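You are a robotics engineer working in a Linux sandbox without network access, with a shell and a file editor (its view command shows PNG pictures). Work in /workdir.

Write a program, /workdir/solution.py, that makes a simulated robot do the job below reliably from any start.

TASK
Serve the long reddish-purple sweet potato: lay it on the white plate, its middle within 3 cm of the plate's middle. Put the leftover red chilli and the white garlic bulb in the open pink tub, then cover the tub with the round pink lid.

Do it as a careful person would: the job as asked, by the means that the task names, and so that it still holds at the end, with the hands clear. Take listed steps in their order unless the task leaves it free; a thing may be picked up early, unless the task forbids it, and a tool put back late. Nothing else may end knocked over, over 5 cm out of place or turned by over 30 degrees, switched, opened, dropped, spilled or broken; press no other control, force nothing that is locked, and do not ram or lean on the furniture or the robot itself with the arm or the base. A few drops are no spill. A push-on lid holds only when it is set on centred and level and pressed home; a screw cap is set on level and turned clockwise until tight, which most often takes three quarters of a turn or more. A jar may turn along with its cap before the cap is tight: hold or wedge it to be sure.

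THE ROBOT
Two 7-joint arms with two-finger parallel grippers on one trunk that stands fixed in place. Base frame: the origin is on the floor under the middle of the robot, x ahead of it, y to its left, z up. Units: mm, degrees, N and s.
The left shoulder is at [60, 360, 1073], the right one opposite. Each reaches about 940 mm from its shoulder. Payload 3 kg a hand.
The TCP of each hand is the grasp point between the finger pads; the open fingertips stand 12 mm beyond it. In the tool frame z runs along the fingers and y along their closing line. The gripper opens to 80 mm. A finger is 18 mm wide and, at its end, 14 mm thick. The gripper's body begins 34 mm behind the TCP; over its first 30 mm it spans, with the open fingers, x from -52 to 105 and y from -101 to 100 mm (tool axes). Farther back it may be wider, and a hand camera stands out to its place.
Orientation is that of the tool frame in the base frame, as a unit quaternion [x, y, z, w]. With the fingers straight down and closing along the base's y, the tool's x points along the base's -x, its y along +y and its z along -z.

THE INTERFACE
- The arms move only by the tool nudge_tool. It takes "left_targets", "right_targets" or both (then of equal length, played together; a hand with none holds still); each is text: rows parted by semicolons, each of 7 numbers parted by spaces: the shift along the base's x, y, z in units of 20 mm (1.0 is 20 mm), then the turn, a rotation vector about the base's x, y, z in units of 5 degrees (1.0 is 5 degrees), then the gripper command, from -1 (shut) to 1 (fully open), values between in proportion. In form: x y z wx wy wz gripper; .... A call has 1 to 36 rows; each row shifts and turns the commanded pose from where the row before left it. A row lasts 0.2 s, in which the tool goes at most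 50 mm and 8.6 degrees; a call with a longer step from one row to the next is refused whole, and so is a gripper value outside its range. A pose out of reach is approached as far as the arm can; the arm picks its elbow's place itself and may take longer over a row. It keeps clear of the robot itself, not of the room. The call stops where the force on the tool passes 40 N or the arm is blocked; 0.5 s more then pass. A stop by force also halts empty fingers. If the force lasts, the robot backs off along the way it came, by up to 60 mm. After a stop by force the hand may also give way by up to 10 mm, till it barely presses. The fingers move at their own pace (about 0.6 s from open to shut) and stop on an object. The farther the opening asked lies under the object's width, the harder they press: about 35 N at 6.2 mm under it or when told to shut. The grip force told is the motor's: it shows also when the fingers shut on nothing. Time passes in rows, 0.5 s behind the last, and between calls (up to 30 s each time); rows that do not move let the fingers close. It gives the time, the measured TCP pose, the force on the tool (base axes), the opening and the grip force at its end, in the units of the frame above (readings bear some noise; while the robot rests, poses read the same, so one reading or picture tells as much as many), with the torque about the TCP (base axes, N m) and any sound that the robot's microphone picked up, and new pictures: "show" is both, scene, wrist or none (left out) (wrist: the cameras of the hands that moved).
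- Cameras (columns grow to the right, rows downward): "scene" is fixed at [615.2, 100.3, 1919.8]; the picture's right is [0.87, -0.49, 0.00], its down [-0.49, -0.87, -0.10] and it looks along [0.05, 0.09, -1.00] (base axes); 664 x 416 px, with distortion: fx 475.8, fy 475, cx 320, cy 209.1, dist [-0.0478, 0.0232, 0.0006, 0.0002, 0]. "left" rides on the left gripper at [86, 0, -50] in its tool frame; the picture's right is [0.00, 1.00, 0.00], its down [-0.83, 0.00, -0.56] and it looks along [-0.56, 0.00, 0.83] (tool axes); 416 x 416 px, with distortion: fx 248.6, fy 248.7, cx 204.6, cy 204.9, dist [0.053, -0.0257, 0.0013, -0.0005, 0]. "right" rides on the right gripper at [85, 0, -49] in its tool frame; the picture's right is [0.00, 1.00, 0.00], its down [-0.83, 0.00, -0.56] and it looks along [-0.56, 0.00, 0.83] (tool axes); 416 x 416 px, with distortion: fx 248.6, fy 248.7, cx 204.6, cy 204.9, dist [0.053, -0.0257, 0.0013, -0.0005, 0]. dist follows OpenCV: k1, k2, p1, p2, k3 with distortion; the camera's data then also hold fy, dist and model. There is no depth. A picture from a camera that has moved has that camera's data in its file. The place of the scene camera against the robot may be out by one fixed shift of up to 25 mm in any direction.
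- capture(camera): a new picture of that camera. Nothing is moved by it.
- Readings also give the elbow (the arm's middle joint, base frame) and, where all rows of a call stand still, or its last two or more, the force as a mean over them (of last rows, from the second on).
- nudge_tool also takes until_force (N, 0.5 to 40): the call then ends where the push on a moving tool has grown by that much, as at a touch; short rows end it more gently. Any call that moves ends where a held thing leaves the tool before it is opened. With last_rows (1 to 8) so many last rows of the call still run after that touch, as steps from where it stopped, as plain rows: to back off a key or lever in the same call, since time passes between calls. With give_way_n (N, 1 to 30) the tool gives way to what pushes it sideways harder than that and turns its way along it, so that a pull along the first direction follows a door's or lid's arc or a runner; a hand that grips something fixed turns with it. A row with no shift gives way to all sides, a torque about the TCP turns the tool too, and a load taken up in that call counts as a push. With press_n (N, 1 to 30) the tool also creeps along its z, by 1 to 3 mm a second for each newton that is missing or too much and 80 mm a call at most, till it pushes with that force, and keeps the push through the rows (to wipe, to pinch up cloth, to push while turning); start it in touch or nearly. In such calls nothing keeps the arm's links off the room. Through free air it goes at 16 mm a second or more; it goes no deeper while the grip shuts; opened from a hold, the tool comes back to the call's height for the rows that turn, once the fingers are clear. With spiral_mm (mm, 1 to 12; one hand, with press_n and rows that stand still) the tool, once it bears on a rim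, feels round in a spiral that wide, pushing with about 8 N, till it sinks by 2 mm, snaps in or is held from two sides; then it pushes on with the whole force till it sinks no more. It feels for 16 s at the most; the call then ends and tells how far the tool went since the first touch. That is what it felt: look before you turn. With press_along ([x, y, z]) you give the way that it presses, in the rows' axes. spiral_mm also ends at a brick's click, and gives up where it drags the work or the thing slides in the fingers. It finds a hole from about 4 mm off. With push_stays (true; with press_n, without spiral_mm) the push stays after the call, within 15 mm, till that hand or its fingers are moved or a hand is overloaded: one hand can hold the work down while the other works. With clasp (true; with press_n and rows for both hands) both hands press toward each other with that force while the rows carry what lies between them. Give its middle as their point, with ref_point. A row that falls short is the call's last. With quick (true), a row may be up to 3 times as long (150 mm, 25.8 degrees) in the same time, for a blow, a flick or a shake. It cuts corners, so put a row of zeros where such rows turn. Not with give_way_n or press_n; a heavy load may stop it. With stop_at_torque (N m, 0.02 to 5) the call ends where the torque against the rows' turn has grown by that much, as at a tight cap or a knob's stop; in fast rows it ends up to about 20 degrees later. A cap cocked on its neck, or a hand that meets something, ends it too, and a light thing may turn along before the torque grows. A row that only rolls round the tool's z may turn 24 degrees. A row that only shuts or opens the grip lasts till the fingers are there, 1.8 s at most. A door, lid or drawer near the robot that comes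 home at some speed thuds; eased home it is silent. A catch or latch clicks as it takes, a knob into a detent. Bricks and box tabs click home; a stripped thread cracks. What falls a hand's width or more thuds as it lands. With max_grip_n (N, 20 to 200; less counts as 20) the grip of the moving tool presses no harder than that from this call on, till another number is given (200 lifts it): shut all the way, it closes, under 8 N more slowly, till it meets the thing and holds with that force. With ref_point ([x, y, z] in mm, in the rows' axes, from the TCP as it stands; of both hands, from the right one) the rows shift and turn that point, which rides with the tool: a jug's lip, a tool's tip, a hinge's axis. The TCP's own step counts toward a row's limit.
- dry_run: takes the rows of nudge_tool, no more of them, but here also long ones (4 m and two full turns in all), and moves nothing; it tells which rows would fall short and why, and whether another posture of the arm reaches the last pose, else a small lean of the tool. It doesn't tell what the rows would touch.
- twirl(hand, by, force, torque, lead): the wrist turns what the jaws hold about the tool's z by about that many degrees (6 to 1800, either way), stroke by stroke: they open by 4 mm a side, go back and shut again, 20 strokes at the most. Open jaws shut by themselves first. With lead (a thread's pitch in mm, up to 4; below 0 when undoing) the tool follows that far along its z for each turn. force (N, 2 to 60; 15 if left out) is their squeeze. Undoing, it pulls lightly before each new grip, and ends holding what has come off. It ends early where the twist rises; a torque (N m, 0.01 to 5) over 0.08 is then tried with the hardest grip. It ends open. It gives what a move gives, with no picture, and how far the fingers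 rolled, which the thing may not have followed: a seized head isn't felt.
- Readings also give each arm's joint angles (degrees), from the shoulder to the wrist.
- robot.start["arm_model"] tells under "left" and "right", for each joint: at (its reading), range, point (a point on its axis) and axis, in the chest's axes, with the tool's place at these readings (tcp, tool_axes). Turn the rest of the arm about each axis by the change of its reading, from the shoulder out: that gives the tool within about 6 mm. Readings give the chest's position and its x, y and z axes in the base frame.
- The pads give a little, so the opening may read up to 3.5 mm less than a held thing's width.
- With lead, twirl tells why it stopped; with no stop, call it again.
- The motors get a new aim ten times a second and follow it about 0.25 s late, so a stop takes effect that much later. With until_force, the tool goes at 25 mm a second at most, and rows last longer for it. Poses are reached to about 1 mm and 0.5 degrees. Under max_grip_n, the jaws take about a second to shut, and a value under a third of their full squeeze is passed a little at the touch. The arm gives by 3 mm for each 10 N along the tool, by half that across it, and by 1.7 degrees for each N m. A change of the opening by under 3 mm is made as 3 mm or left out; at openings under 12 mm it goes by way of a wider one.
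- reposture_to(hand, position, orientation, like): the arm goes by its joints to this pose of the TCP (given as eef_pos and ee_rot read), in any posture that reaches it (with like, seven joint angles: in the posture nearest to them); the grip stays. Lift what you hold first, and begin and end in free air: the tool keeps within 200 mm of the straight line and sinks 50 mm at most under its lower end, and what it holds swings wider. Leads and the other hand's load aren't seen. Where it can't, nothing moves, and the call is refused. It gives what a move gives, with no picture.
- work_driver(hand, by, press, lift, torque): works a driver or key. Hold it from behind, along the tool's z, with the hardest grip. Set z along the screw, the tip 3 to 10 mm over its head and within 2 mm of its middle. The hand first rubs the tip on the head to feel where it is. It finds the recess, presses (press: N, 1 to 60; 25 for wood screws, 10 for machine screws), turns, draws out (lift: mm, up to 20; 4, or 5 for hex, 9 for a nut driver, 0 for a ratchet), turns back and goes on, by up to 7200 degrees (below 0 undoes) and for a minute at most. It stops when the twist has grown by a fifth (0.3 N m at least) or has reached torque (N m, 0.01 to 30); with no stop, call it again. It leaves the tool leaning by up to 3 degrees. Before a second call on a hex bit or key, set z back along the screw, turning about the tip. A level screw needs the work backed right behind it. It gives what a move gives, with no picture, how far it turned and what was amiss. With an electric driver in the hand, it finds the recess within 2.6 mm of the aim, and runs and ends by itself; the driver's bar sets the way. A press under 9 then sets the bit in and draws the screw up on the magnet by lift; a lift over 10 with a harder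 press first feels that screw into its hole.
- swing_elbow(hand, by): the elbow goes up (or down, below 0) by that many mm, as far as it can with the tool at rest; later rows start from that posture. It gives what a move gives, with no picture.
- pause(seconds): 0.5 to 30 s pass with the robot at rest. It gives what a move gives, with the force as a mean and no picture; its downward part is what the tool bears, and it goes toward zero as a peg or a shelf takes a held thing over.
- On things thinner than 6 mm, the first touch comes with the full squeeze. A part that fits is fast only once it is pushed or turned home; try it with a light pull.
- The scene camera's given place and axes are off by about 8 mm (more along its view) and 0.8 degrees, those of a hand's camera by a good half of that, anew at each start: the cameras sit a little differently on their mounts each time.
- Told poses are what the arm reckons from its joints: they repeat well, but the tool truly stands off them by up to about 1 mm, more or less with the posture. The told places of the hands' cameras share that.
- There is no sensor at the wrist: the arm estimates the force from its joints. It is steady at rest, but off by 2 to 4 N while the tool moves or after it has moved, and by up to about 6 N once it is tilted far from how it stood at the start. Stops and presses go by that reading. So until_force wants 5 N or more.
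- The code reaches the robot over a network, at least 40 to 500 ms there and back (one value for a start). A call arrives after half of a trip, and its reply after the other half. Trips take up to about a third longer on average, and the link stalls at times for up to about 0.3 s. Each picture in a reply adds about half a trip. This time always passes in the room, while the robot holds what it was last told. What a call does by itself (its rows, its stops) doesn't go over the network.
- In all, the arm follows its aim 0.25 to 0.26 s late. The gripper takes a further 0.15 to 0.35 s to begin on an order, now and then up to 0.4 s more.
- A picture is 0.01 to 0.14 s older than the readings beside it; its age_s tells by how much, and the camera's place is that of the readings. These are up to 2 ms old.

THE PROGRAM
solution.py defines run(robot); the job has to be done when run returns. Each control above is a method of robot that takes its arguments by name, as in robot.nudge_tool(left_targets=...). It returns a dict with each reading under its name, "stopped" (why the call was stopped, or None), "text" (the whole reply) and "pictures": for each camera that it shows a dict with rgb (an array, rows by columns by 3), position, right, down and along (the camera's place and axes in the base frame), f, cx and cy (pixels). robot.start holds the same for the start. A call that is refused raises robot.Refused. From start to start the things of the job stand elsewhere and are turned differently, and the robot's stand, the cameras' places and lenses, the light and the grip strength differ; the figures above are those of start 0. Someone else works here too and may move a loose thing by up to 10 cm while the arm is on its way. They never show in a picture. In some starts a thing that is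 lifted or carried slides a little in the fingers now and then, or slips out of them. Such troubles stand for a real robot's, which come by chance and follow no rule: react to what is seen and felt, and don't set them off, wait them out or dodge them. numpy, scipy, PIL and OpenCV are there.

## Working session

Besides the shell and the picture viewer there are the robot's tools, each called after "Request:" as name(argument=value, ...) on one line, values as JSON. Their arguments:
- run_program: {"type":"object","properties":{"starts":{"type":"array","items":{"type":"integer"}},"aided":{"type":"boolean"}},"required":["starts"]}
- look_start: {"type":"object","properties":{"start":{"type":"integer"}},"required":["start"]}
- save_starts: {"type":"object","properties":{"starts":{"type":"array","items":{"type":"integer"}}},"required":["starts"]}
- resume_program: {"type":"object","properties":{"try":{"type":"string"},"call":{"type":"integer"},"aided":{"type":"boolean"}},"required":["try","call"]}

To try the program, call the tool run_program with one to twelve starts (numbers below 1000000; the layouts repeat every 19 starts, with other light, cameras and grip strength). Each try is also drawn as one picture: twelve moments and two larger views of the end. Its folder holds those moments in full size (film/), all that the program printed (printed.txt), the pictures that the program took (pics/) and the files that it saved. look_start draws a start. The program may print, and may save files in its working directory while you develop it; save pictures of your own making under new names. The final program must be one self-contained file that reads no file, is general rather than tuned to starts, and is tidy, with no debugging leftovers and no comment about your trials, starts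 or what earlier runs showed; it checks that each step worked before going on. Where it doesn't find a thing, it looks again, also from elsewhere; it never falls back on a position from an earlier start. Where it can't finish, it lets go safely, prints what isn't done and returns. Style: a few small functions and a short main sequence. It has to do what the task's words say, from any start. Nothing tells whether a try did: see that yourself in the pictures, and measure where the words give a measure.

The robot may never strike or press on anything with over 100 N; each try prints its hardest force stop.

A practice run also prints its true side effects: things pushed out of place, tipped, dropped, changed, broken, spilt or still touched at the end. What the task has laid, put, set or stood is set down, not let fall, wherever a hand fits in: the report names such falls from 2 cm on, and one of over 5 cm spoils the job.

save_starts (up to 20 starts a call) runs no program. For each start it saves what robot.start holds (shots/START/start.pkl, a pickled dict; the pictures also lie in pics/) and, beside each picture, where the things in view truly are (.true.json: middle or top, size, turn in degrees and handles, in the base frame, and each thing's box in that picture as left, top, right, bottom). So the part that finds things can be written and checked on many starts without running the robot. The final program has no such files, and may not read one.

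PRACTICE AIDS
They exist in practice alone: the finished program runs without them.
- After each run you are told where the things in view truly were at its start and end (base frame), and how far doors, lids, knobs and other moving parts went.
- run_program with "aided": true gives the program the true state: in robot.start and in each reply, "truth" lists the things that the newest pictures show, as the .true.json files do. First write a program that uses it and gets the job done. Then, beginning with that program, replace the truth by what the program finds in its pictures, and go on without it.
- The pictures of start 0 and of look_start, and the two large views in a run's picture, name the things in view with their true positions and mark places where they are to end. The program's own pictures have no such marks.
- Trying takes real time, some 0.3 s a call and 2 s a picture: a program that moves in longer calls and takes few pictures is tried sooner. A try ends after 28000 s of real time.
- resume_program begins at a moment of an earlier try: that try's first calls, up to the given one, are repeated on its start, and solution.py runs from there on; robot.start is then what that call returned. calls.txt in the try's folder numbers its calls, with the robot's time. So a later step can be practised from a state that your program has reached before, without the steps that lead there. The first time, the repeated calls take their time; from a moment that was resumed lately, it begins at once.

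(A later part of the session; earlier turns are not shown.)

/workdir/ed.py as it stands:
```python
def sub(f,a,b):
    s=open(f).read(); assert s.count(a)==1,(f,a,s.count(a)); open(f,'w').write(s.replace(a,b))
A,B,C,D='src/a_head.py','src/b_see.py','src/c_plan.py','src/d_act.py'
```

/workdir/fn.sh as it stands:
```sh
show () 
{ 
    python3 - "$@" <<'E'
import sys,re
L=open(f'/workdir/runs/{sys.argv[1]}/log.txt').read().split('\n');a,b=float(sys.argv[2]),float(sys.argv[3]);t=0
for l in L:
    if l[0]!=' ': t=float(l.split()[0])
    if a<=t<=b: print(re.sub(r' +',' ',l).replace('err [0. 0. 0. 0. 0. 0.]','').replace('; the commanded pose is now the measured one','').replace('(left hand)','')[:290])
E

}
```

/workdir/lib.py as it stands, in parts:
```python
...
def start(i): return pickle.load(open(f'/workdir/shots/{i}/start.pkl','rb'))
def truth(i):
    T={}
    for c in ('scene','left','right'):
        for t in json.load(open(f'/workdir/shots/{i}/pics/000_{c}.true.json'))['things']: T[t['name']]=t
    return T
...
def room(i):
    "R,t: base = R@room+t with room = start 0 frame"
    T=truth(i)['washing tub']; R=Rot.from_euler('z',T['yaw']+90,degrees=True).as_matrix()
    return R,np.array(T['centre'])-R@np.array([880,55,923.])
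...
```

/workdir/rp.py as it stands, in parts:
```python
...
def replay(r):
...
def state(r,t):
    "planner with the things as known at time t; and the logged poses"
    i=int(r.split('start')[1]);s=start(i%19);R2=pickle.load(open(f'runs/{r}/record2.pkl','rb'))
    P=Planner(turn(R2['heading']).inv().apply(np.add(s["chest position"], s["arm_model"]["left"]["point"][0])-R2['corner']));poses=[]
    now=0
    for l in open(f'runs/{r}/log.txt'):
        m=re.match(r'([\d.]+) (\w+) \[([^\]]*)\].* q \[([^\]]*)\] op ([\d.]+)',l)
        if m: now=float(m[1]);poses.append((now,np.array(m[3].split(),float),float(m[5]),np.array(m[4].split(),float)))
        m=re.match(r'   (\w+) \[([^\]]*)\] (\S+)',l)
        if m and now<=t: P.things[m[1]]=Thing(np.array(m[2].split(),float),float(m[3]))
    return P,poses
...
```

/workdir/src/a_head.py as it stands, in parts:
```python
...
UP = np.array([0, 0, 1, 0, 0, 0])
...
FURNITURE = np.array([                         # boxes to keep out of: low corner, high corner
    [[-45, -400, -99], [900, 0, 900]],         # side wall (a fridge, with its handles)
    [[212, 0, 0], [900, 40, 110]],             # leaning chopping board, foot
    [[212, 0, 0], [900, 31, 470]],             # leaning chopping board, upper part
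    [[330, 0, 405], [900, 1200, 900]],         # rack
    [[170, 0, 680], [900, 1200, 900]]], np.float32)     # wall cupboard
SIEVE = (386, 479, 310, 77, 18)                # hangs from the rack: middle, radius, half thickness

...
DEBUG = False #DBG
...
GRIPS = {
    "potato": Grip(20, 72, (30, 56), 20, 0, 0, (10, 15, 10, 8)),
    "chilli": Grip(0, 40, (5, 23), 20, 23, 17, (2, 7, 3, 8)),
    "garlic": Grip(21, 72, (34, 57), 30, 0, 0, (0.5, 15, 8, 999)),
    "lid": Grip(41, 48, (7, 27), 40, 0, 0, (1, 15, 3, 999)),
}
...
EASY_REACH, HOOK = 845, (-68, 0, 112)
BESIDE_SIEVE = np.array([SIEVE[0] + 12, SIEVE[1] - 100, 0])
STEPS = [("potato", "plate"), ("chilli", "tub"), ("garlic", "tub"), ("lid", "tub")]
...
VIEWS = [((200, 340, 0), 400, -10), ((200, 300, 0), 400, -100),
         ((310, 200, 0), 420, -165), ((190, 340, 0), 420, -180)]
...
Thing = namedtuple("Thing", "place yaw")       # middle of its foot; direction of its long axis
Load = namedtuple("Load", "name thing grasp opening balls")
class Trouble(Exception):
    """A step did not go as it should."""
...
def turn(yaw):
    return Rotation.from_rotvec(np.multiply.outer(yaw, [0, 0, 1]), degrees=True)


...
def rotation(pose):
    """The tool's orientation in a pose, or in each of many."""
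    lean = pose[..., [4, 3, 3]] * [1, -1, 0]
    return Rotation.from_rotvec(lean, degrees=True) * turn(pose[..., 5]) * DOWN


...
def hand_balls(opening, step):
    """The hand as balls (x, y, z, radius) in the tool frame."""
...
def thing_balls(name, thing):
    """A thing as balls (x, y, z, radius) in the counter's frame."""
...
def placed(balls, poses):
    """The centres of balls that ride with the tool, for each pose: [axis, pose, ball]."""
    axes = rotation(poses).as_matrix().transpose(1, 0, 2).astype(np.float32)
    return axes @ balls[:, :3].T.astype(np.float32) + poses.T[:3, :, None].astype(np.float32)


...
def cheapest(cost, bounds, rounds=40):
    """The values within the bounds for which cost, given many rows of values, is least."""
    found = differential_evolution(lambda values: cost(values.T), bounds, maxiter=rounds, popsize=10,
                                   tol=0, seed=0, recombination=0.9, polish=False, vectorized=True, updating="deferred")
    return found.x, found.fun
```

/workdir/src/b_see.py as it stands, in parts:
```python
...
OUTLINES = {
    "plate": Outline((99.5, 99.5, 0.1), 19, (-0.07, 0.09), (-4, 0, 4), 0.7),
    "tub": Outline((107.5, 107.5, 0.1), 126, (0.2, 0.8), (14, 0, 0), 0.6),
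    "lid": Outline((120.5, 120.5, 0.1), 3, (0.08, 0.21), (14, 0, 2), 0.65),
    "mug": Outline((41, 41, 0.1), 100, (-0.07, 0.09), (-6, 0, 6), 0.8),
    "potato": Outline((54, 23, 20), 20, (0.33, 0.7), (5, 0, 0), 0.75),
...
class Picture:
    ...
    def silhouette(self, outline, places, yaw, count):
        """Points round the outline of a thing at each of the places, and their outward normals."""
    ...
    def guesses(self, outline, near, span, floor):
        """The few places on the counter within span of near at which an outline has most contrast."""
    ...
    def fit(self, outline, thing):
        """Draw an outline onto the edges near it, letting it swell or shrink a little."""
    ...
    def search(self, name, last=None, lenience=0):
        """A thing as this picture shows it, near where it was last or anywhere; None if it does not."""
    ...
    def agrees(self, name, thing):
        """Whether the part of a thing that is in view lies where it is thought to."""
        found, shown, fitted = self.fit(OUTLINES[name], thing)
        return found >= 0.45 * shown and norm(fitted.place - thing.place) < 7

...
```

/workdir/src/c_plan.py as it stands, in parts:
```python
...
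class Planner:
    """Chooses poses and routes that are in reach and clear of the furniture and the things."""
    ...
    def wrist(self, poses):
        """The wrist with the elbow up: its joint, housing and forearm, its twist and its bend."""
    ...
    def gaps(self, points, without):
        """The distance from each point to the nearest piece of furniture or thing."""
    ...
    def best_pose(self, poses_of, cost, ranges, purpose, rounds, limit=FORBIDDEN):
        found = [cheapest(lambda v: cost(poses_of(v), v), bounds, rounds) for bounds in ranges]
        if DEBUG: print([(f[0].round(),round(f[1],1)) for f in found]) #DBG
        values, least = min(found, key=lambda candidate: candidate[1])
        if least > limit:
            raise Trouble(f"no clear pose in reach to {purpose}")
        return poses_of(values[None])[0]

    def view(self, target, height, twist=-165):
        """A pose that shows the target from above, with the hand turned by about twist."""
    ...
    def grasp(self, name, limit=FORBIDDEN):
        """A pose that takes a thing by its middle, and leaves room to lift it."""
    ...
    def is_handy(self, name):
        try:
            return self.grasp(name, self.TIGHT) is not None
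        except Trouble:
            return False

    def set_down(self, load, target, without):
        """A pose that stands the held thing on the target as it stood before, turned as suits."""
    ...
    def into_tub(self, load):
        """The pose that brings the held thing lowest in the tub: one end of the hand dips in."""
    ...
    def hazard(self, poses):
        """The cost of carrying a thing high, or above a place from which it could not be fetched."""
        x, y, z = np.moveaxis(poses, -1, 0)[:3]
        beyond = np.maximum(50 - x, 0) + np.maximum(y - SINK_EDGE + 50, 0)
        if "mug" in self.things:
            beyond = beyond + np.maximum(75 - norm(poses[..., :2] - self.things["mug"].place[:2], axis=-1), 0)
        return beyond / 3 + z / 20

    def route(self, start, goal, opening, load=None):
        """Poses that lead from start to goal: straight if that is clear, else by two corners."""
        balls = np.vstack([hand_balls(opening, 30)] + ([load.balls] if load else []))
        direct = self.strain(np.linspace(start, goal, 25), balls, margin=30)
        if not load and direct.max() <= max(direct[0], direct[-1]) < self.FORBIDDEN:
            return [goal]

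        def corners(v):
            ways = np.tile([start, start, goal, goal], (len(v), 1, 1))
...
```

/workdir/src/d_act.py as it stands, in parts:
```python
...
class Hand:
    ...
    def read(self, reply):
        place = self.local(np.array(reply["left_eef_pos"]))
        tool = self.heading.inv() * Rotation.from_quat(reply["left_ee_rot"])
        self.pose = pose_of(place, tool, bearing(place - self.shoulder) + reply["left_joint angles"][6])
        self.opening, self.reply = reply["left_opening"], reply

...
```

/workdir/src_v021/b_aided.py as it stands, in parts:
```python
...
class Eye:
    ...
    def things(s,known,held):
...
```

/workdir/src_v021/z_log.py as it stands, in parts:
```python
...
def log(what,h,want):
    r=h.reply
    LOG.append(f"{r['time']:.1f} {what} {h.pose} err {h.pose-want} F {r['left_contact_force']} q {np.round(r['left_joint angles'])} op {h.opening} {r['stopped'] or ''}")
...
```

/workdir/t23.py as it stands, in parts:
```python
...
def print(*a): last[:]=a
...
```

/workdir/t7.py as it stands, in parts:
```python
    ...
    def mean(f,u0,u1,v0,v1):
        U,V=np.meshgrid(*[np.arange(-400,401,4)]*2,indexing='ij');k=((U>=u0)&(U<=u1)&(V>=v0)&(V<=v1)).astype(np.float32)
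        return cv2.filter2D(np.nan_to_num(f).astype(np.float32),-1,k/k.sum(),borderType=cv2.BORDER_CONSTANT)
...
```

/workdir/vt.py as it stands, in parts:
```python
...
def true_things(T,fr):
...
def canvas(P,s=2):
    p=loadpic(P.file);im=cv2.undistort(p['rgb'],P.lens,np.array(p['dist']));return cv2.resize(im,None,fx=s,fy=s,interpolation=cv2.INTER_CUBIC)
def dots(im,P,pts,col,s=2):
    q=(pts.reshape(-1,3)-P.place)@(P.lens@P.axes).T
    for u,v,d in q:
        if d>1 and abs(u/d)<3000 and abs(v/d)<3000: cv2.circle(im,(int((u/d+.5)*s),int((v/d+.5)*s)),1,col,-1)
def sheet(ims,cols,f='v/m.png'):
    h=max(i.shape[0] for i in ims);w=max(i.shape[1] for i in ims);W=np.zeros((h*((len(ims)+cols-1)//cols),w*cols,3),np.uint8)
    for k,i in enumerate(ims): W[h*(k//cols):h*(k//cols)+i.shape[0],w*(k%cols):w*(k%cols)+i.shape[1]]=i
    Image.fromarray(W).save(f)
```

View /workdir/v/m.png

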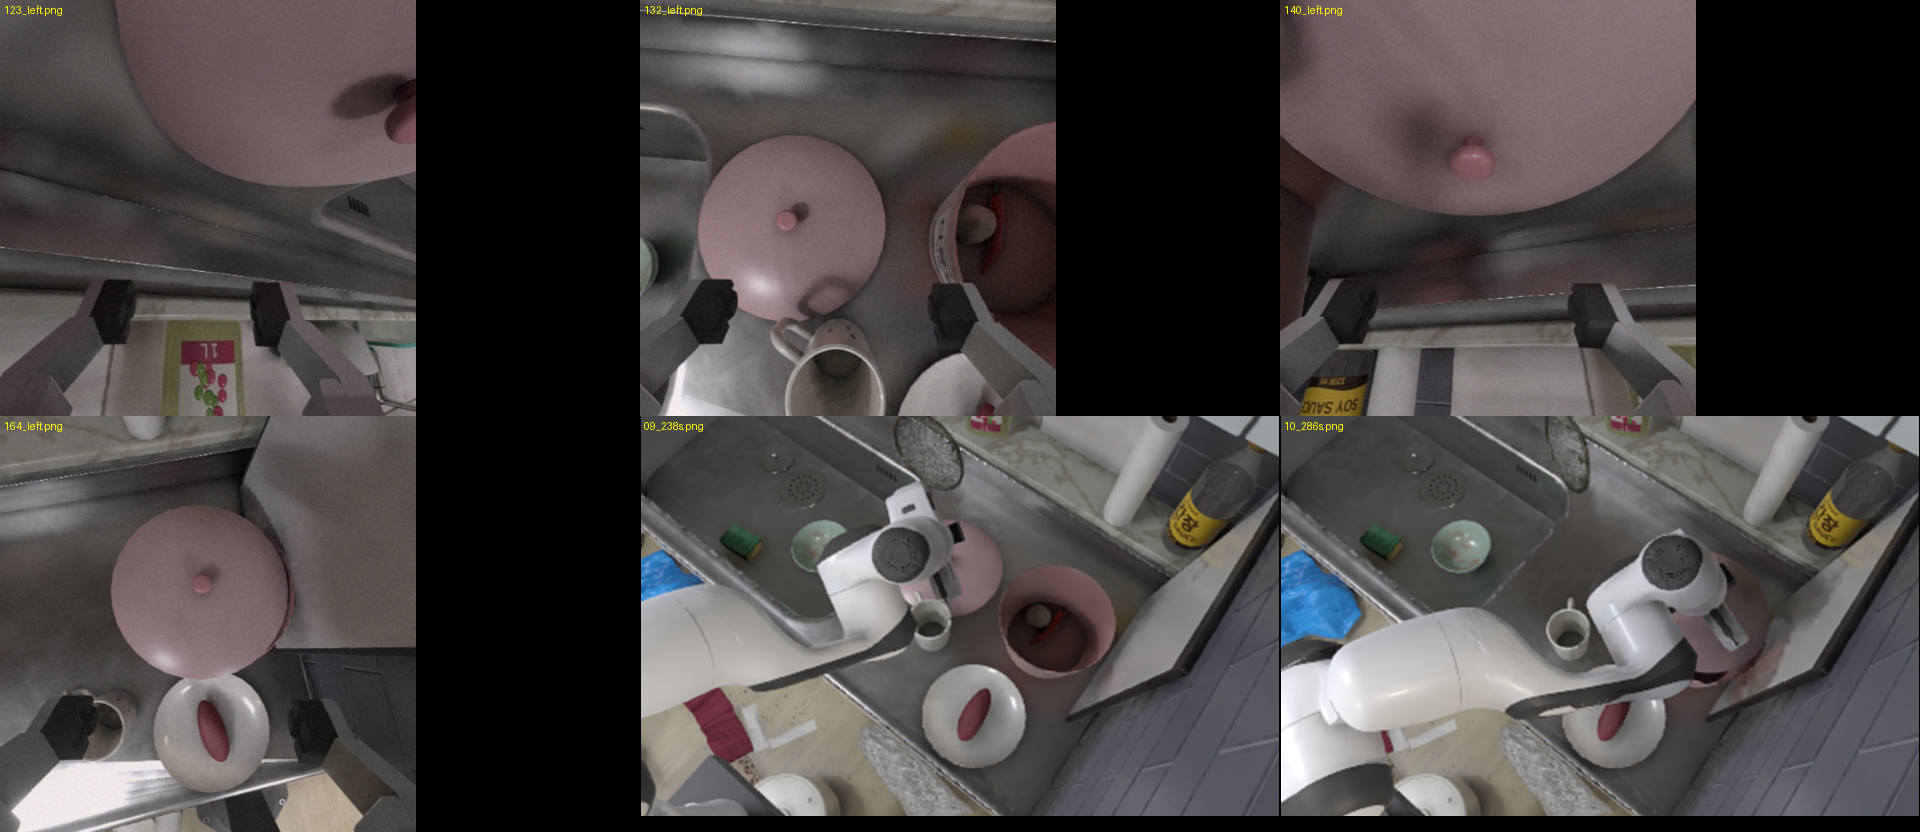

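```bash
cd /workdir; . fn.sh; cat > ev.py <<'E'
import sys,re
# compact log between times
L=open(f'/workdir/runs/{sys.argv[1]}/log.txt').read().split('\n');a,b=float(sys.argv[2]),float(sys.argv[3]);t=0
for l in L:
    if l[0]!=' ': t=float(l.split()[0])
    if not a<=t<=b or ' swing ' in l: continue
    m=re.match(r'([\d.]+ \w+) \[([^\]]*)\] err \[([^\]]*)\] F (\[[^\]]*\]) q (\[[^\]]*\]) op ([\d.]+) (.*)',l)
    if m:
        e=[round(float(x)) for x in m[3].split()]
        print(m[1],[round(float(x)) for x in m[2].split()],e[:3] if max(map(abs,e))>2 else '',m[6],m[7][:17]+' '+m[4] if m[7] else '')
    elif not re.search(r'moved [0-3]\.\d$',l): print(re.sub(' +',' ',l))
E
echo 45; python3 ev.py 025_start45 115 175; echo 54; python3 ev.py 025_start54 205 345; echo 43; python3 ev.py 025_start43 105 150
```

```text
45
118.3 grip [252, 181, 248, 34, -7, -189]  39.6 
123.3 move [164, 286, 183, 20, -13, -132]  39.6 
127.0 move [84, 384, 85, 5, -20, -76]  39.6 
 PIC 12 left
129.7 move [85, 384, 85, 5, -19, -76]  39.6 
133.6 move [85, 384, 20, 5, -19, -76] [1, 1, 5] 39.6 stopped in row 15 [-0.1, -0.5, 1.1]
135.0 move [85, 383, 21, 5, -19, -76] [0, 0, 6] 39.6 stopped in row 2  [-0.3, -0.4, 1.5]
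136.8 grip [85, 383, 21, 5, -19, -76]  49.7 
139.0 move [84, 383, 81, 5, -19, -76]  49.7 
141.4 move [42, 379, 166, 19, -11, -127]  49.7 
144.9 move [-2, 376, 252, 34, -3, -179]  49.7 
147.9 grip [-2, 375, 252, 34, -3, -178]  79.6 
 PIC 13 left
 potato [122.6 180.6 0. ] 179 moved 5.9
 chilli [ 64. 431.7 0. ] 82 moved 74.2
151.3 grip [-2, 375, 252, 34, -3, -178]  39.6 
154.7 move [35, 417, 163, 14, -9, -135]  39.6 
157.8 move [67, 455, 85, -2, -14, -98]  39.6 
 PIC 14 left
160.5 move [68, 455, 84, -2, -14, -98]  39.6 
164.1 move [68, 455, 15, -2, -14, -98]  39.6 
166.5 grip [68, 454, 15, -2, -14, -98]  13.7 
167.9 move [68, 454, 35, -2, -14, -98]  13.7 
172.9 move [93, 344, 98, 13, -7, -150]  13.7 
54
205.1 move [303, 310, 200, 28, 11, -35]  47.5 
209.0 move [418, 369, 112, 25, 19, 36]  47.5 
 PIC 16 left
 lid [450.2 432.3 0. ] -0 moved 71.4
215.6 move [318, 323, 210, 24, 26, -26]  47.5 
219.2 move [381, 332, 161, 23, 34, -86]  47.5 
222.6 move [450, 432, 111, 22, 39, -134]  47.5 
 PIC 17 left
 lid [445.1 428.8 0. ] -0 moved 6.2
224.9 move [446, 429, 110, 22, 39, -135]  47.5 
228.6 move [446, 428, 47, 22, 39, -134] [1, -1, 6] 47.5 stopped in row 14 [-2.1, 0.4, -1.0]
229.9 move [446, 428, 47, 22, 39, -134] [1, -1, 6] 47.5 stopped in row 2  [-3.7, 0.8, 1.2]
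231.6 grip [446, 429, 48, 22, 40, -134]  57.5 
233.7 move [446, 428, 107, 22, 40, -134]  57.5 
237.3 move [325, 358, 235, 42, 18, -170]  57.5 
240.0 grip [325, 358, 235, 42, 18, -170]  79.5 
 PIC 18 left
244.2 grip [325, 358, 235, 42, 18, -170]  0.0 
248.6 move [381, 361, 99, 24, -22, -143]  0.0 
 PIC 19 left
251.2 move [380, 360, 99, 25, -21, -143]  0.0 
252.6 move [380, 360, 92, 25, -21, -143] [-1, -1, 75] 0.0 stopped in row 3  [0.1, 0.5, -1.9]
256.1 move [380, 362, 36, 25, -22, -143] [0, 1, 19] 0.0 stopped in row 14 [-0.3, 1.2, 0.1]
257.3 move [380, 362, 36, 25, -22, -143] [0, 1, 19] 0.0 stopped in row 3  [-0.4, 3.2, -0.5]
259.4 move [357, 339, 36, 26, -22, -143]  0.0 
261.1 move [355, 338, 98, 25, -22, -143] [-2, -1, -8] 0.0 
265.1 move [323, 360, 233, 43, 17, -172]  0.0 
268.0 grip [323, 360, 233, 43, 17, -172]  79.8 
 PIC 20 left
 lid [424.6 405.8 0. ] 0 moved 34.0
271.8 grip [323, 360, 233, 43, 17, -172]  0.0 
279.7 move [338, 330, 140, 26, -13, -157]  0.0 
282.5 move [356, 337, 99, 12, -35, -144]  0.0 
 PIC 21 left
284.8 move [356, 337, 99, 12, -36, -144]  0.0 
288.4 move [357, 337, 37, 12, -35, -144] [0, 0, 20] 0.0 stopped in row 15 [0.5, -0.4, 0.8]
289.7 move [357, 337, 37, 12, -35, -144] [1, 0, 20] 0.0 stopped in row 3  [0.5, -0.2, -0.1]
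291.8 move [334, 313, 37, 12, -35, -144]  0.0 
293.5 move [332, 312, 100, 12, -35, -144] [-2, -1, -8] 0.0 
296.7 move [356, 316, 190, 33, -8, -163]  0.0 
299.6 move [292, 378, 234, 44, 8, -173]  0.0 
302.8 grip [293, 378, 233, 44, 8, -173]  79.8 
 PIC 22 left
 lid [402.2 381.4 0. ] 0 moved 33.0
305.1 grip [293, 378, 233, 44, 8, -173]  47.8 
310.5 move [287, 379, 212, 37, 13, -99]  47.8 
314.6 move [306, 391, 182, 30, 18, -23]  47.8 
318.7 move [402, 381, 111, 23, 22, 45]  47.8 
 PIC 23 left
321.2 move [404, 381, 111, 23, 22, 45]  47.8 
324.9 move [404, 382, 41, 24, 22, 45]  47.8 
326.6 grip [404, 382, 40, 24, 22, 45]  22.8 
327.9 move [404, 381, 60, 24, 22, 45]  22.8 
333.5 move [338, 160, 211, 31, 11, 22]  22.8 
335.4 move [337, 160, 212, 30, 10, 21]  22.8 
338.4 move [338, 160, 166, 30, 10, 21] [0, 0, 11] 22.8 stopped in row 11 [-1.5, 2.6, -0.3]
339.6 move [337, 159, 165, 31, 10, 21] [0, 0, 11] 22.8 stopped in row 2  [-0.7, -1.2, -0.8]
340.5 move [337, 159, 167, 30, 10, 21]  22.8 
341.9 grip [337, 160, 167, 30, 10, 21]  44.8 
343.7 move [338, 159, 237, 30, 10, 21]  44.8 
43
105.0 grip [63, 446, 14, 8, -11, -54]  0.0 
106.7 grip [63, 446, 14, 8, -11, -54]  9.9 
108.7 move [63, 446, 75, 8, -11, -54]  9.9 
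111.2 move [28, 437, 164, 21, -5, -113]  9.9 
114.6 move [-7, 430, 252, 33, 2, -172]  9.9 
117.5 grip [-7, 430, 253, 33, 2, -172]  80.0 
 PIC 11 left
 chilli [101.6 348.9 0. ] 139 moved 82.4
121.0 grip [-7, 430, 253, 33, 2, -172]  40.0 
124.9 move [42, 394, 163, 22, -4, -104]  40.0 
128.6 move [84, 364, 84, 11, -10, -42]  40.0 
 PIC 12 left
130.6 move [84, 365, 84, 11, -10, -42]  40.0 
134.2 move [84, 365, 14, 11, -10, -42]  40.2 
136.7 grip [84, 365, 14, 11, -10, -42]  13.9 
138.0 move [84, 366, 35, 11, -10, -42]  13.9 
143.1 move [210, 236, 165, 20, -15, 27]  13.4 
146.7 move [380, 137, 195, 28, -19, 90]  13.4 
 PIC 13 left
148.7 move [380, 138, 196, 28, -19, 90]  13.4 
```

```bash
cd /workdir; cat > t53.py <<'E'
exec(open('rp.py').read())
ims=[]
for r,k,t,n in [('025_start45',12,127,'chilli'),('025_start43',10,100,'chilli'),('025_start45',14,158,'chilli'),('025_start43',12,128,'chilli'),('025_start53',10,0,'chilli'),('025_start41',7,0,'plate')]:
    Ps=replay(r);L=open(f'runs/{r}/log.txt').read().split('\n');i=L.index(f' PIC {k} left');t=float([l for l in L[:i] if l[0]!=' '][-1].split()[0])
    pl,_=state(r,t-0.01);P=Ps[k];th=pl.things[n];im=canvas(P,1.3);dots(im,P,P.silhouette(OUTLINES[n],th.place[None],th.yaw,60)[0],(0,255,0),1.3)
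    s=P.fit(OUTLINES[n],th);print(r,k,P.pose,th,s,P.agrees(n,th),[(g.place,round(P.fit(OUTLINES[n],g).found,2)) for g in P.guesses(OUTLINES[n],th.place,115,0)]);ims.append(im)
sheet(ims,3)
E
python3 t53.py
```

```text
025_start45 12 [ 83.9 384.   84.7   5.4 -19.6 -76.3] Thing(place=array([ 80.4, 360.6,   0. ]), yaw=82.0) Sighting(found=np.float64(0.8555555555555555), shown=np.float64(1.0), thing=Thing(place=array([ 82.9, 361.6,   0. ]), yaw=np.float64(80.10306851318744))) True [(array([ 79.6, 360.8,   0. ]), np.float64(0.86)), (array([ 75.9, 342.3,   0. ]), np.float64(0.72)), (array([ 83.3, 375.6,   0. ]), np.float64(0.74))]
025_start43 10 [ 67.3 441.4  84.1   8.7 -11.8 -53.6] Thing(place=array([ 80.9, 422.6,   0. ]), yaw=127.0) Sighting(found=np.float64(0.8666666666666667), shown=np.float64(1.0), thing=Thing(place=array([ 76.5, 428.3,   0. ]), yaw=np.float64(137.52393879144128))) False [(array([ 79.6, 423.7,   0. ]), np.float64(0.87)), (array([ 68.5, 438.5,   0. ]), np.float64(0.87)), (array([ 90.7, 412.6,   0. ]), np.float64(0.82))]
025_start45 14 [ 66.9 454.6  84.9  -2.1 -14.1 -98.3] Thing(place=array([ 64. , 431.7,   0. ]), yaw=82.0) Sighting(found=np.float64(0.8888888888888888), shown=np.float64(1.0), thing=Thing(place=array([ 65.4, 432.9,   0. ]), yaw=np.float64(81.98502908876588))) True [(array([ 64.8, 434.8,   0. ]), np.float64(0.88)), (array([ 68.5, 449.6,   0. ]), np.float64(0.81)), (array([ 61.1, 420. ,   0. ]), np.float64(0.88))]
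025_start43 12 [ 84.3 363.7  84.4  10.9 -10.  -42.5] Thing(place=array([101.6, 348.9,   0. ]), yaw=139.0) Sighting(found=np.float64(0.8666666666666667), shown=np.float64(1.0), thing=Thing(place=array([ 98.7, 353.5,   0. ]), yaw=np.float64(141.09065328896014))) True [(array([ 94.4, 357.1,   0. ]), np.float64(0.87)), (array([105.5, 346. ,   0. ]), np.float64(0.87)), (array([ 83.3, 368.2,   0. ]), np.float64(0.86))]
025_start53 10 [  71.7  439.2   84.   -15.    -1.  -176.4] Thing(place=array([ 48.5, 437.9,   0. ]), yaw=3.0) Sighting(found=np.float64(0.24444444444444444), shown=np.float64(1.0), thing=Thing(place=array([ 68.3, 435.1,   0. ]), yaw=np.float64(24.924803159272855))) False [(array([120.3, 460.7,   0. ]), np.float64(0.61)), (array([101.8, 457. ,   0. ]), np.float64(0.54)), (array([ 87. , 453.3,   0. ]), np.float64(0.52))]
025_start41 7 [  98.1  173.3   70.3    1.3    0.2 -174. ] Thing(place=array([ 98.1, 173.6,   0. ]), yaw=0.0) Sighting(found=np.float64(0.1111111111111111), shown=np.float64(0.26666666666666666), thing=Thing(place=array([ 97.9, 174.3,   0. ]), yaw=np.float64(0.0))) False []
```

View /workdir/v/m.png

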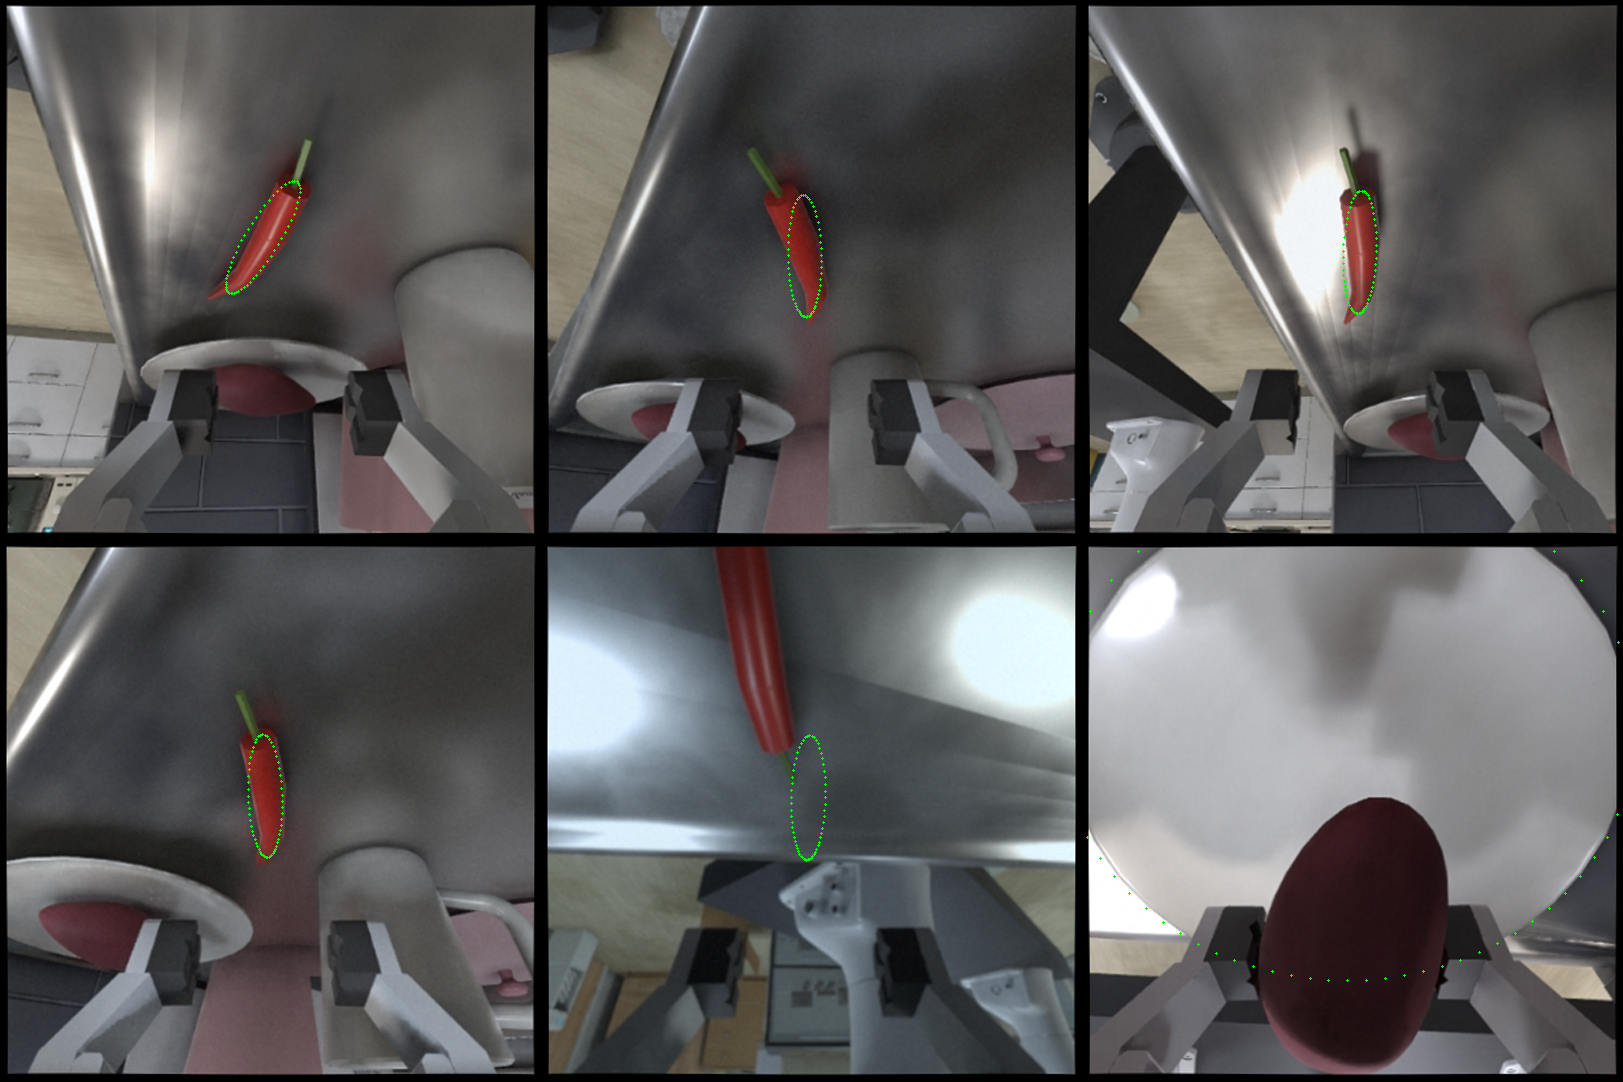

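```bash
cd /workdir; cp -r src src_v025; python3 - <<'E'
exec(open('ed.py').read())
s=open(C).read();i=s.index('    def route(')
s=s[:i]+'''    def lift(self, load):
        """A pose that lifts the held thing a little, and draws it out from under what overhangs it."""
        balls = np.vstack([hand_balls(load.opening, 18), load.balls])

        def poses_of(v):
            return load.grasp + 20 * UP + np.pad(v, [(0, 0), (0, 4)])

        def cost(poses, v):
            return (v ** 2).sum(1) / 300 + self.strain(poses, balls) + self.hazard(poses)

        return self.best_pose(poses_of, cost, [[(-45, 45)] * 2], "lift", 15, np.inf)

    def squeeze(self, ways, balls, samples, margin):
        """The poses along ways, their strain, and how far that exceeds what the ends make unavoidable."""
        poses = np.linspace(ways[:, :-1], ways[:, 1:], samples, axis=2)
        strain = self.strain(poses, balls, margin=margin)
        along = strain.reshape(len(ways), -1)
        leaving, arriving = np.minimum.accumulate(along, 1), np.minimum.accumulate(along[:, ::-1], 1)
        return poses, strain, (along - np.maximum(leaving, arriving[:, ::-1])).max(1)

    def route(self, start, goal, opening, load=None):
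        """Poses that lead from start to goal: straight if that is clear, else by two corners."""
        balls = np.vstack([hand_balls(opening, 30)] + ([load.balls] if load else []))
        if not load and self.squeeze(np.array([[start, goal]]), balls, 40, 30)[2] < 0.1:
            return [goal]

        def corners(v):
            ways = np.tile([start, start, goal, goal], (len(v), 1, 1))
            ways[:, 1:3, :3] += v[:, :6].reshape(-1, 2, 3)
            ways[:, 1:3, 3:] = start[3:] + v[:, 6:, None] * (goal - start)[3:]
            return ways

        def cost(v):
            poses, strain, excess = self.squeeze(corners(v), balls, 12, 35)
            lengths = norm(np.diff(corners(v), axis=1) * [1, 1, 1, 2, 2, 2], axis=2)
            if load:
                strain += self.hazard(poses) + np.maximum(min(start[2], goal[2]) - poses[..., 2], 0)
            return ((strain.mean(2) + 10) * lengths).sum(1) / 300 + excess

        for rounds in (25, 90):
            values, _ = cheapest(cost, [(-150, 90), (-120, 120), (-40, 170)] * 2 + [(0, 1)] * 2, rounds)
            ways = corners(values[None])
            excess = self.squeeze(ways, balls, 40, 20)[2]
            if excess < 2:
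                break
        if DEBUG: print(ways[0].round(),excess,rounds) #DBG
        if excess > self.TIGHT:
            raise Trouble("no clear way for the hand")
        return ways[0, 1:]
'''
open(C,'w').write(s)
sub(A,'SIEVE = (386, 479, 310, 77, 18) ','SIEVE = (386, 479, 310, 84, 24) ')
E
cat > t54.py <<'E'
from vt import *
import multiprocessing as mp
SRC=sys.argv[1]
exec(open(SRC+'/a_head.py').read()+open(SRC+'/c_plan.py').read());np.set_printoptions(precision=0)
USED=SIEVE
def gapinfo(P,way,op,load):
    global SIEVE,FURNITURE
    balls=np.vstack([hand_balls(op,14)]+([load.balls] if load else []));ps=np.linspace(way[:-1],way[1:],50,axis=1).reshape(-1,6)
    pts=np.concatenate([placed(balls,ps),P.wrist(ps)[0]],2);r=np.r_[balls[:,3],53,53,50];out={}
    F=FURNITURE;T=dict(P.things);SIEVE=(386,479,3100,77,18)
    out['furn']=(P.gaps(pts,list(T))-r).min(1);FURNITURE=F[:0]
    for n in T: out[n]=(P.gaps(pts,[k for k in T if k!=n])-r).min(1)
    SIEVE=(386,479,310,77,18);out['sieve']=(P.gaps(pts,list(T))-r).min(1);SIEVE=USED;FURNITURE=F
    return {n:(round(g.min()),round(min(g[0],g[-1]))) for n,g in out.items() if g.min()<min(g[0]-2,g[-1]-2,18) or g.min()<(15 if n=='sieve' else 3)}
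def one(i):
    rng=np.random.default_rng(i);s=start(i%19);R,t=room(i%19);fr=(Rot.from_matrix(R),t+R@[543,-104,860])
    T=true_things(truth(i%19).values(),fr);sh=fr[0].inv().apply(np.add(s["chest position"], s["arm_model"]["left"]["point"][0])-fr[1])
    P=Planner(sh);P.things.update(T);P.things.setdefault('mug',Thing(np.array([197,350,0.]),60));o=[];t0=time.process_time()
    mv=['lid','garlic','potato','chilli','lid'][i%5];pose=P.view(*VIEWS[-1])
    def go(goal,op,load,tag):
        nonlocal pose
        t=time.process_time();w=P.route(pose,goal,op,load);t=time.process_time()-t;g=gapinfo(P,np.vstack([pose,w]),op,load);pose=goal
        if g or t>10: o.append(f'   {tag} {t:.0f}s {g}')
    try:
      for n,goal in STEPS:
        if n=='chilli':
            ex=norm((T['tub'].place-sh)[:2])-EASY_REACH
            if ex>10: P.things['tub']=Thing(T['tub'].place-[min(ex,28)-4,0,0],0)
        op=GRIPS[n].opening;g=P.grasp(n);go(g+70*UP,op,None,'to '+n)
        if n==mv:
            for _ in range(500):
                th=Thing(P.things[n].place+turn(rng.uniform(0,360)).apply([rng.uniform(60,100),0,0]),P.things[n].yaw);b=thing_balls(n,th)
                if (P.gaps(np.float32(b[:,:3].T[:,None]),[n])-b[:,3]).min()>(-8 if n=='lid' else 3) and (b[:,0]-b[:,3]).min()>15 and (b[:,0]+b[:,3]).max()<590 and (b[:,1]+b[:,3]).max()<548: P.things[n]=th;break
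            o.append(f'  moved {n} {P.things[n].place}')
            if n=='lid' and not P.is_handy('lid'): o.append('   draw');P.things[n]=Thing(BESIDE_SIEVE*1.,0)
            g=P.grasp(n);go(g+70*UP,op,None,'again '+n)
        th=P.things.pop(n);b=thing_balls(n,th);b[:,:3]=rotation(g).inv().apply(b[:,:3]-g[:3]);op=dict(potato=45,chilli=13,garlic=49,lid=22)[n];L=Load(n,th,g,op,b)
        pose=P.lift(L) if hasattr(P,'lift') else g+20*UP
        if norm((pose-g)[:2])>6:o.append(f'   lift {n} {(pose-g)[:2]}')
        if n in('potato','lid'): z=4 if n=='potato' else 126;p=P.set_down(L,P.things[goal].place+[0,0,z],[goal]);go(p+45*UP,op,L,'carry '+n);pose=p+70*UP
        else: z=4;p=P.into_tub(L);go(p+135*UP,op,L,'carry '+n)
        P.things[n]=Thing(P.things[goal].place+[0,0,z],th.yaw+p[5]-g[5]);go(P.view(P.things[n].place,340),op+20,None,'view '+n)
    except Trouble as e: o.append(f'   TROUBLE {e}')
    return f'{i} {time.process_time()-t0:.0f}s\n'+'\n'.join(o)
with mp.Pool(2) as pool:
    for r in pool.imap(one,range(int(sys.argv[2]),int(sys.argv[3]))): print(r,flush=True)
E
export OMP_NUM_THREADS=1 OPENBLAS_NUM_THREADS=1; time timeout 570 python3 t54.py src 0 14
```

```text
0 38s
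   lift chilli [20. -0.]
  moved lid [441. 314.   0.]
   draw
   lift lid [2. 7.]
   carry lid 12s {'tub': (9, 19), 'mug': (9, 31), 'sieve': (17, 46)}
1 34s
  moved garlic [142. 493.   0.]
   lift lid [1. 7.]
   carry lid 12s {'tub': (2, 20), 'sieve': (11, 38)}
2 37s
  moved potato [167. 446.   0.]
   lift chilli [23. -0.]
   lift garlic [ -1. -12.]
   lift lid [1. 7.]
   carry lid 12s {'tub': (2, 20), 'sieve': (11, 39)}
3 37s
   lift potato [-0. -9.]
  moved chilli [127. 420.   0.]
   lift garlic [ -1. -12.]
   lift lid [1. 7.]
   carry lid 12s {'tub': (2, 20), 'sieve': (10, 38)}
4 36s
   lift garlic [ -1. -12.]
  moved lid [376. 425.   0.]
   carry lid 12s {'mug': (8, 20), 'sieve': (16, 47)}
5 37s
   lift potato [ -1. -12.]
   lift garlic [ -1. -12.]
  moved lid [365. 403.   0.]
   lift lid [15. -4.]
   carry lid 12s {'tub': (4, 22), 'mug': (16, 19), 'sieve': (13, 58)}
6 39s
   lift potato [ 0. -6.]
  moved garlic [178. 463.   0.]
   lift lid [5. 5.]
   carry lid 12s {'tub': (13, 20), 'mug': (12, 36)}
7 35s
  moved potato [ 79. 488.   0.]
   lift garlic [ -1. -12.]
   lift lid [1. 7.]
   carry lid 12s {'tub': (2, 20), 'sieve': (11, 39)}
8 40s
   lift potato [-12.  -8.]
  moved chilli [ 46. 495.   0.]
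   lift chilli [ 21. -22.]
   lift garlic [  1. -13.]
   lift lid [5. 5.]
   carry lid 12s {'tub': (13, 20), 'mug': (13, 44)}
9 37s
   lift potato [  1. -11.]
   lift chilli [24. -1.]
  moved lid [466. 317.   0.]
   draw
   lift lid [2. 7.]
   carry lid 12s {'tub': (9, 19), 'mug': (9, 31), 'sieve': (17, 46)}
10 23s
   lift garlic [ -1. -12.]
  moved lid [352. 364.   0.]
   lift lid [23. 15.]
   TROUBLE no clear pose in reach to set the lid down
11 34s
  moved garlic [163. 463.   0.]
   lift lid [5. 5.]
   carry lid 12s {'tub': (13, 20), 'mug': (11, 36)}
12 44s
  moved potato [126. 498.   0.]
   lift potato [-6. -4.]
   lift lid [5. 5.]
   carry lid 18s {'tub': (13, 20), 'mug': (11, 40)}
13 33s
  moved chilli [ 44. 325.   0.]
   lift chilli [14. 18.]
   lift lid [6. 6.]
   carry lid 11s {'tub': (13, 19), 'mug': (11, 36)}
real	4m35.082s
user	7m22.874s
sys	1m2.085s
```

```bash
cd /workdir; cat > t55.py <<'E'
exec(open('t54.py').read().split('def one')[0]);DEBUG=True
def setup(i,lid):
    s=start(i%19);R,t=room(i%19);fr=(Rot.from_matrix(R),t+R@[543,-104,860])
    T=true_things(truth(i%19).values(),fr);sh=fr[0].inv().apply(np.add(s["chest position"], s["arm_model"]["left"]["point"][0])-fr[1])
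    P=Planner(sh);P.things.update({k:T[k] for k in('plate','tub')},mug=Thing(np.array([197,350,0.]),60),lid=Thing(np.array([*lid,0.]),0))
    ex=norm((T['tub'].place-sh)[:2])-EASY_REACH
    if ex>10: P.things['tub']=Thing(T['tub'].place-[min(ex,28)-4,0,0],0)
    g=P.grasp('lid');th=P.things.pop('lid');b=thing_balls('lid',th);b[:,:3]=rotation(g).inv().apply(b[:,:3]-g[:3]);return P,Load('lid',th,g,22,b)
if __name__=='__main__':
    P,L=setup(10,(352,364));print(L.grasp);balls=np.vstack([hand_balls(42,18),L.balls])
    for v in range(-180,181,30):
        p=np.r_[P.things['tub'].place+[0,0,126]+turn(v).apply(L.grasp[:3]-L.thing.place),turn(v).apply(L.grasp[3:]*[1,1,0])[:2],L.grasp[5]+v];print(v,p,P.strain(np.linspace(p,p+70*UP,3),balls,['tub']),P.wrist(p[None])[1:])
    P,L=setup(1,(417,369));a=P.lift(L);p=P.set_down(L,P.things['tub'].place+[0,0,126],['tub'])+45*UP
    w=P.route(a,p,22,L);print(gapinfo(P,np.vstack([a,w]),22,L))
E
sed -i 's/^import multiprocessing as mp/import multiprocessing as mp/' t54.py; python3 t55.py src
```

```text
[(array([  -0.,   25.,   -5., -200.]), np.float64(15.0)), (array([   0.,    9.,    6., -107.]), np.float64(23.2)), (array([ 0., 12.,  8., 45.]), np.float64(11.2))]
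[352. 364.  41.  12.   8.  45.]
-180 [ 337.  159.  167.  -12.   -8. -135.] [16365. 25394. 31578.] (array([-114.]), array([80.]))
-150 [ 337.  159.  167.   -7.  -13. -105.] [11050. 19285. 21287.] (array([-86.]), array([89.]))
-120 [337. 159. 167.   0. -14. -75.] [10314. 10424. 10503.] (array([-59.]), array([71.]))
-90 [337. 159. 167.   8. -12. -45.] [4185. 5285. 6014.] (array([-28.]), array([59.]))
-60 [337. 159. 167.  13.  -7. -15.] [  16. 1710. 3294.] (array([7.]), array([54.]))
-30 [337. 159. 167.  14.   0.  15.] [   7.  528. 2363.] (array([43.]), array([57.]))
0 [337. 159. 167.  12.   8.  45.] [ 213. 2057. 3564.] (array([75.]), array([66.]))
30 [337. 159. 167.   7.  13.  75.] [4927. 6371. 8898.] (array([104.]), array([81.]))
60 [337. 159. 167.  -0.  14. 105.] [19810. 22402. 24318.] (array([131.]), array([82.]))
90 [337. 159. 167.  -8.  12. 135.] [29936. 38919. 40914.] (array([159.]), array([77.]))
120 [337. 159. 167. -13.   7. 165.] [37695. 46745. 53388.] (array([188.]), array([75.]))
150 [337. 159. 167. -14.  -0. 195.] [42497. 51598. 59818.] (array([217.]), array([76.]))
180 [337. 159. 167. -12.  -8. 225.] [44573. 53695. 59971.] (array([246.]), array([80.]))
[(array([  -2.,   35.,   -4., -186.]), np.float64(50.0)), (array([ -2.,  35.,  -1., -98.]), np.float64(1358.8)), (array([ 1., 36., -2.,  9.]), np.float64(76.7))]
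[(array([1., 6.]), np.float64(3.2))]
[(array([-12.]), np.float64(6.5))]
[[ 416.  375.   61.   35.   -4. -186.]
 [ 364.  382.  166.   35.   -6. -189.]
 [ 302.  279.  220.   35.   -4. -186.]
 [ 311.  159.  212.   33.  -12. -198.]] [16.] 90
{'tub': (2, 20), 'sieve': (11, 37)}
```

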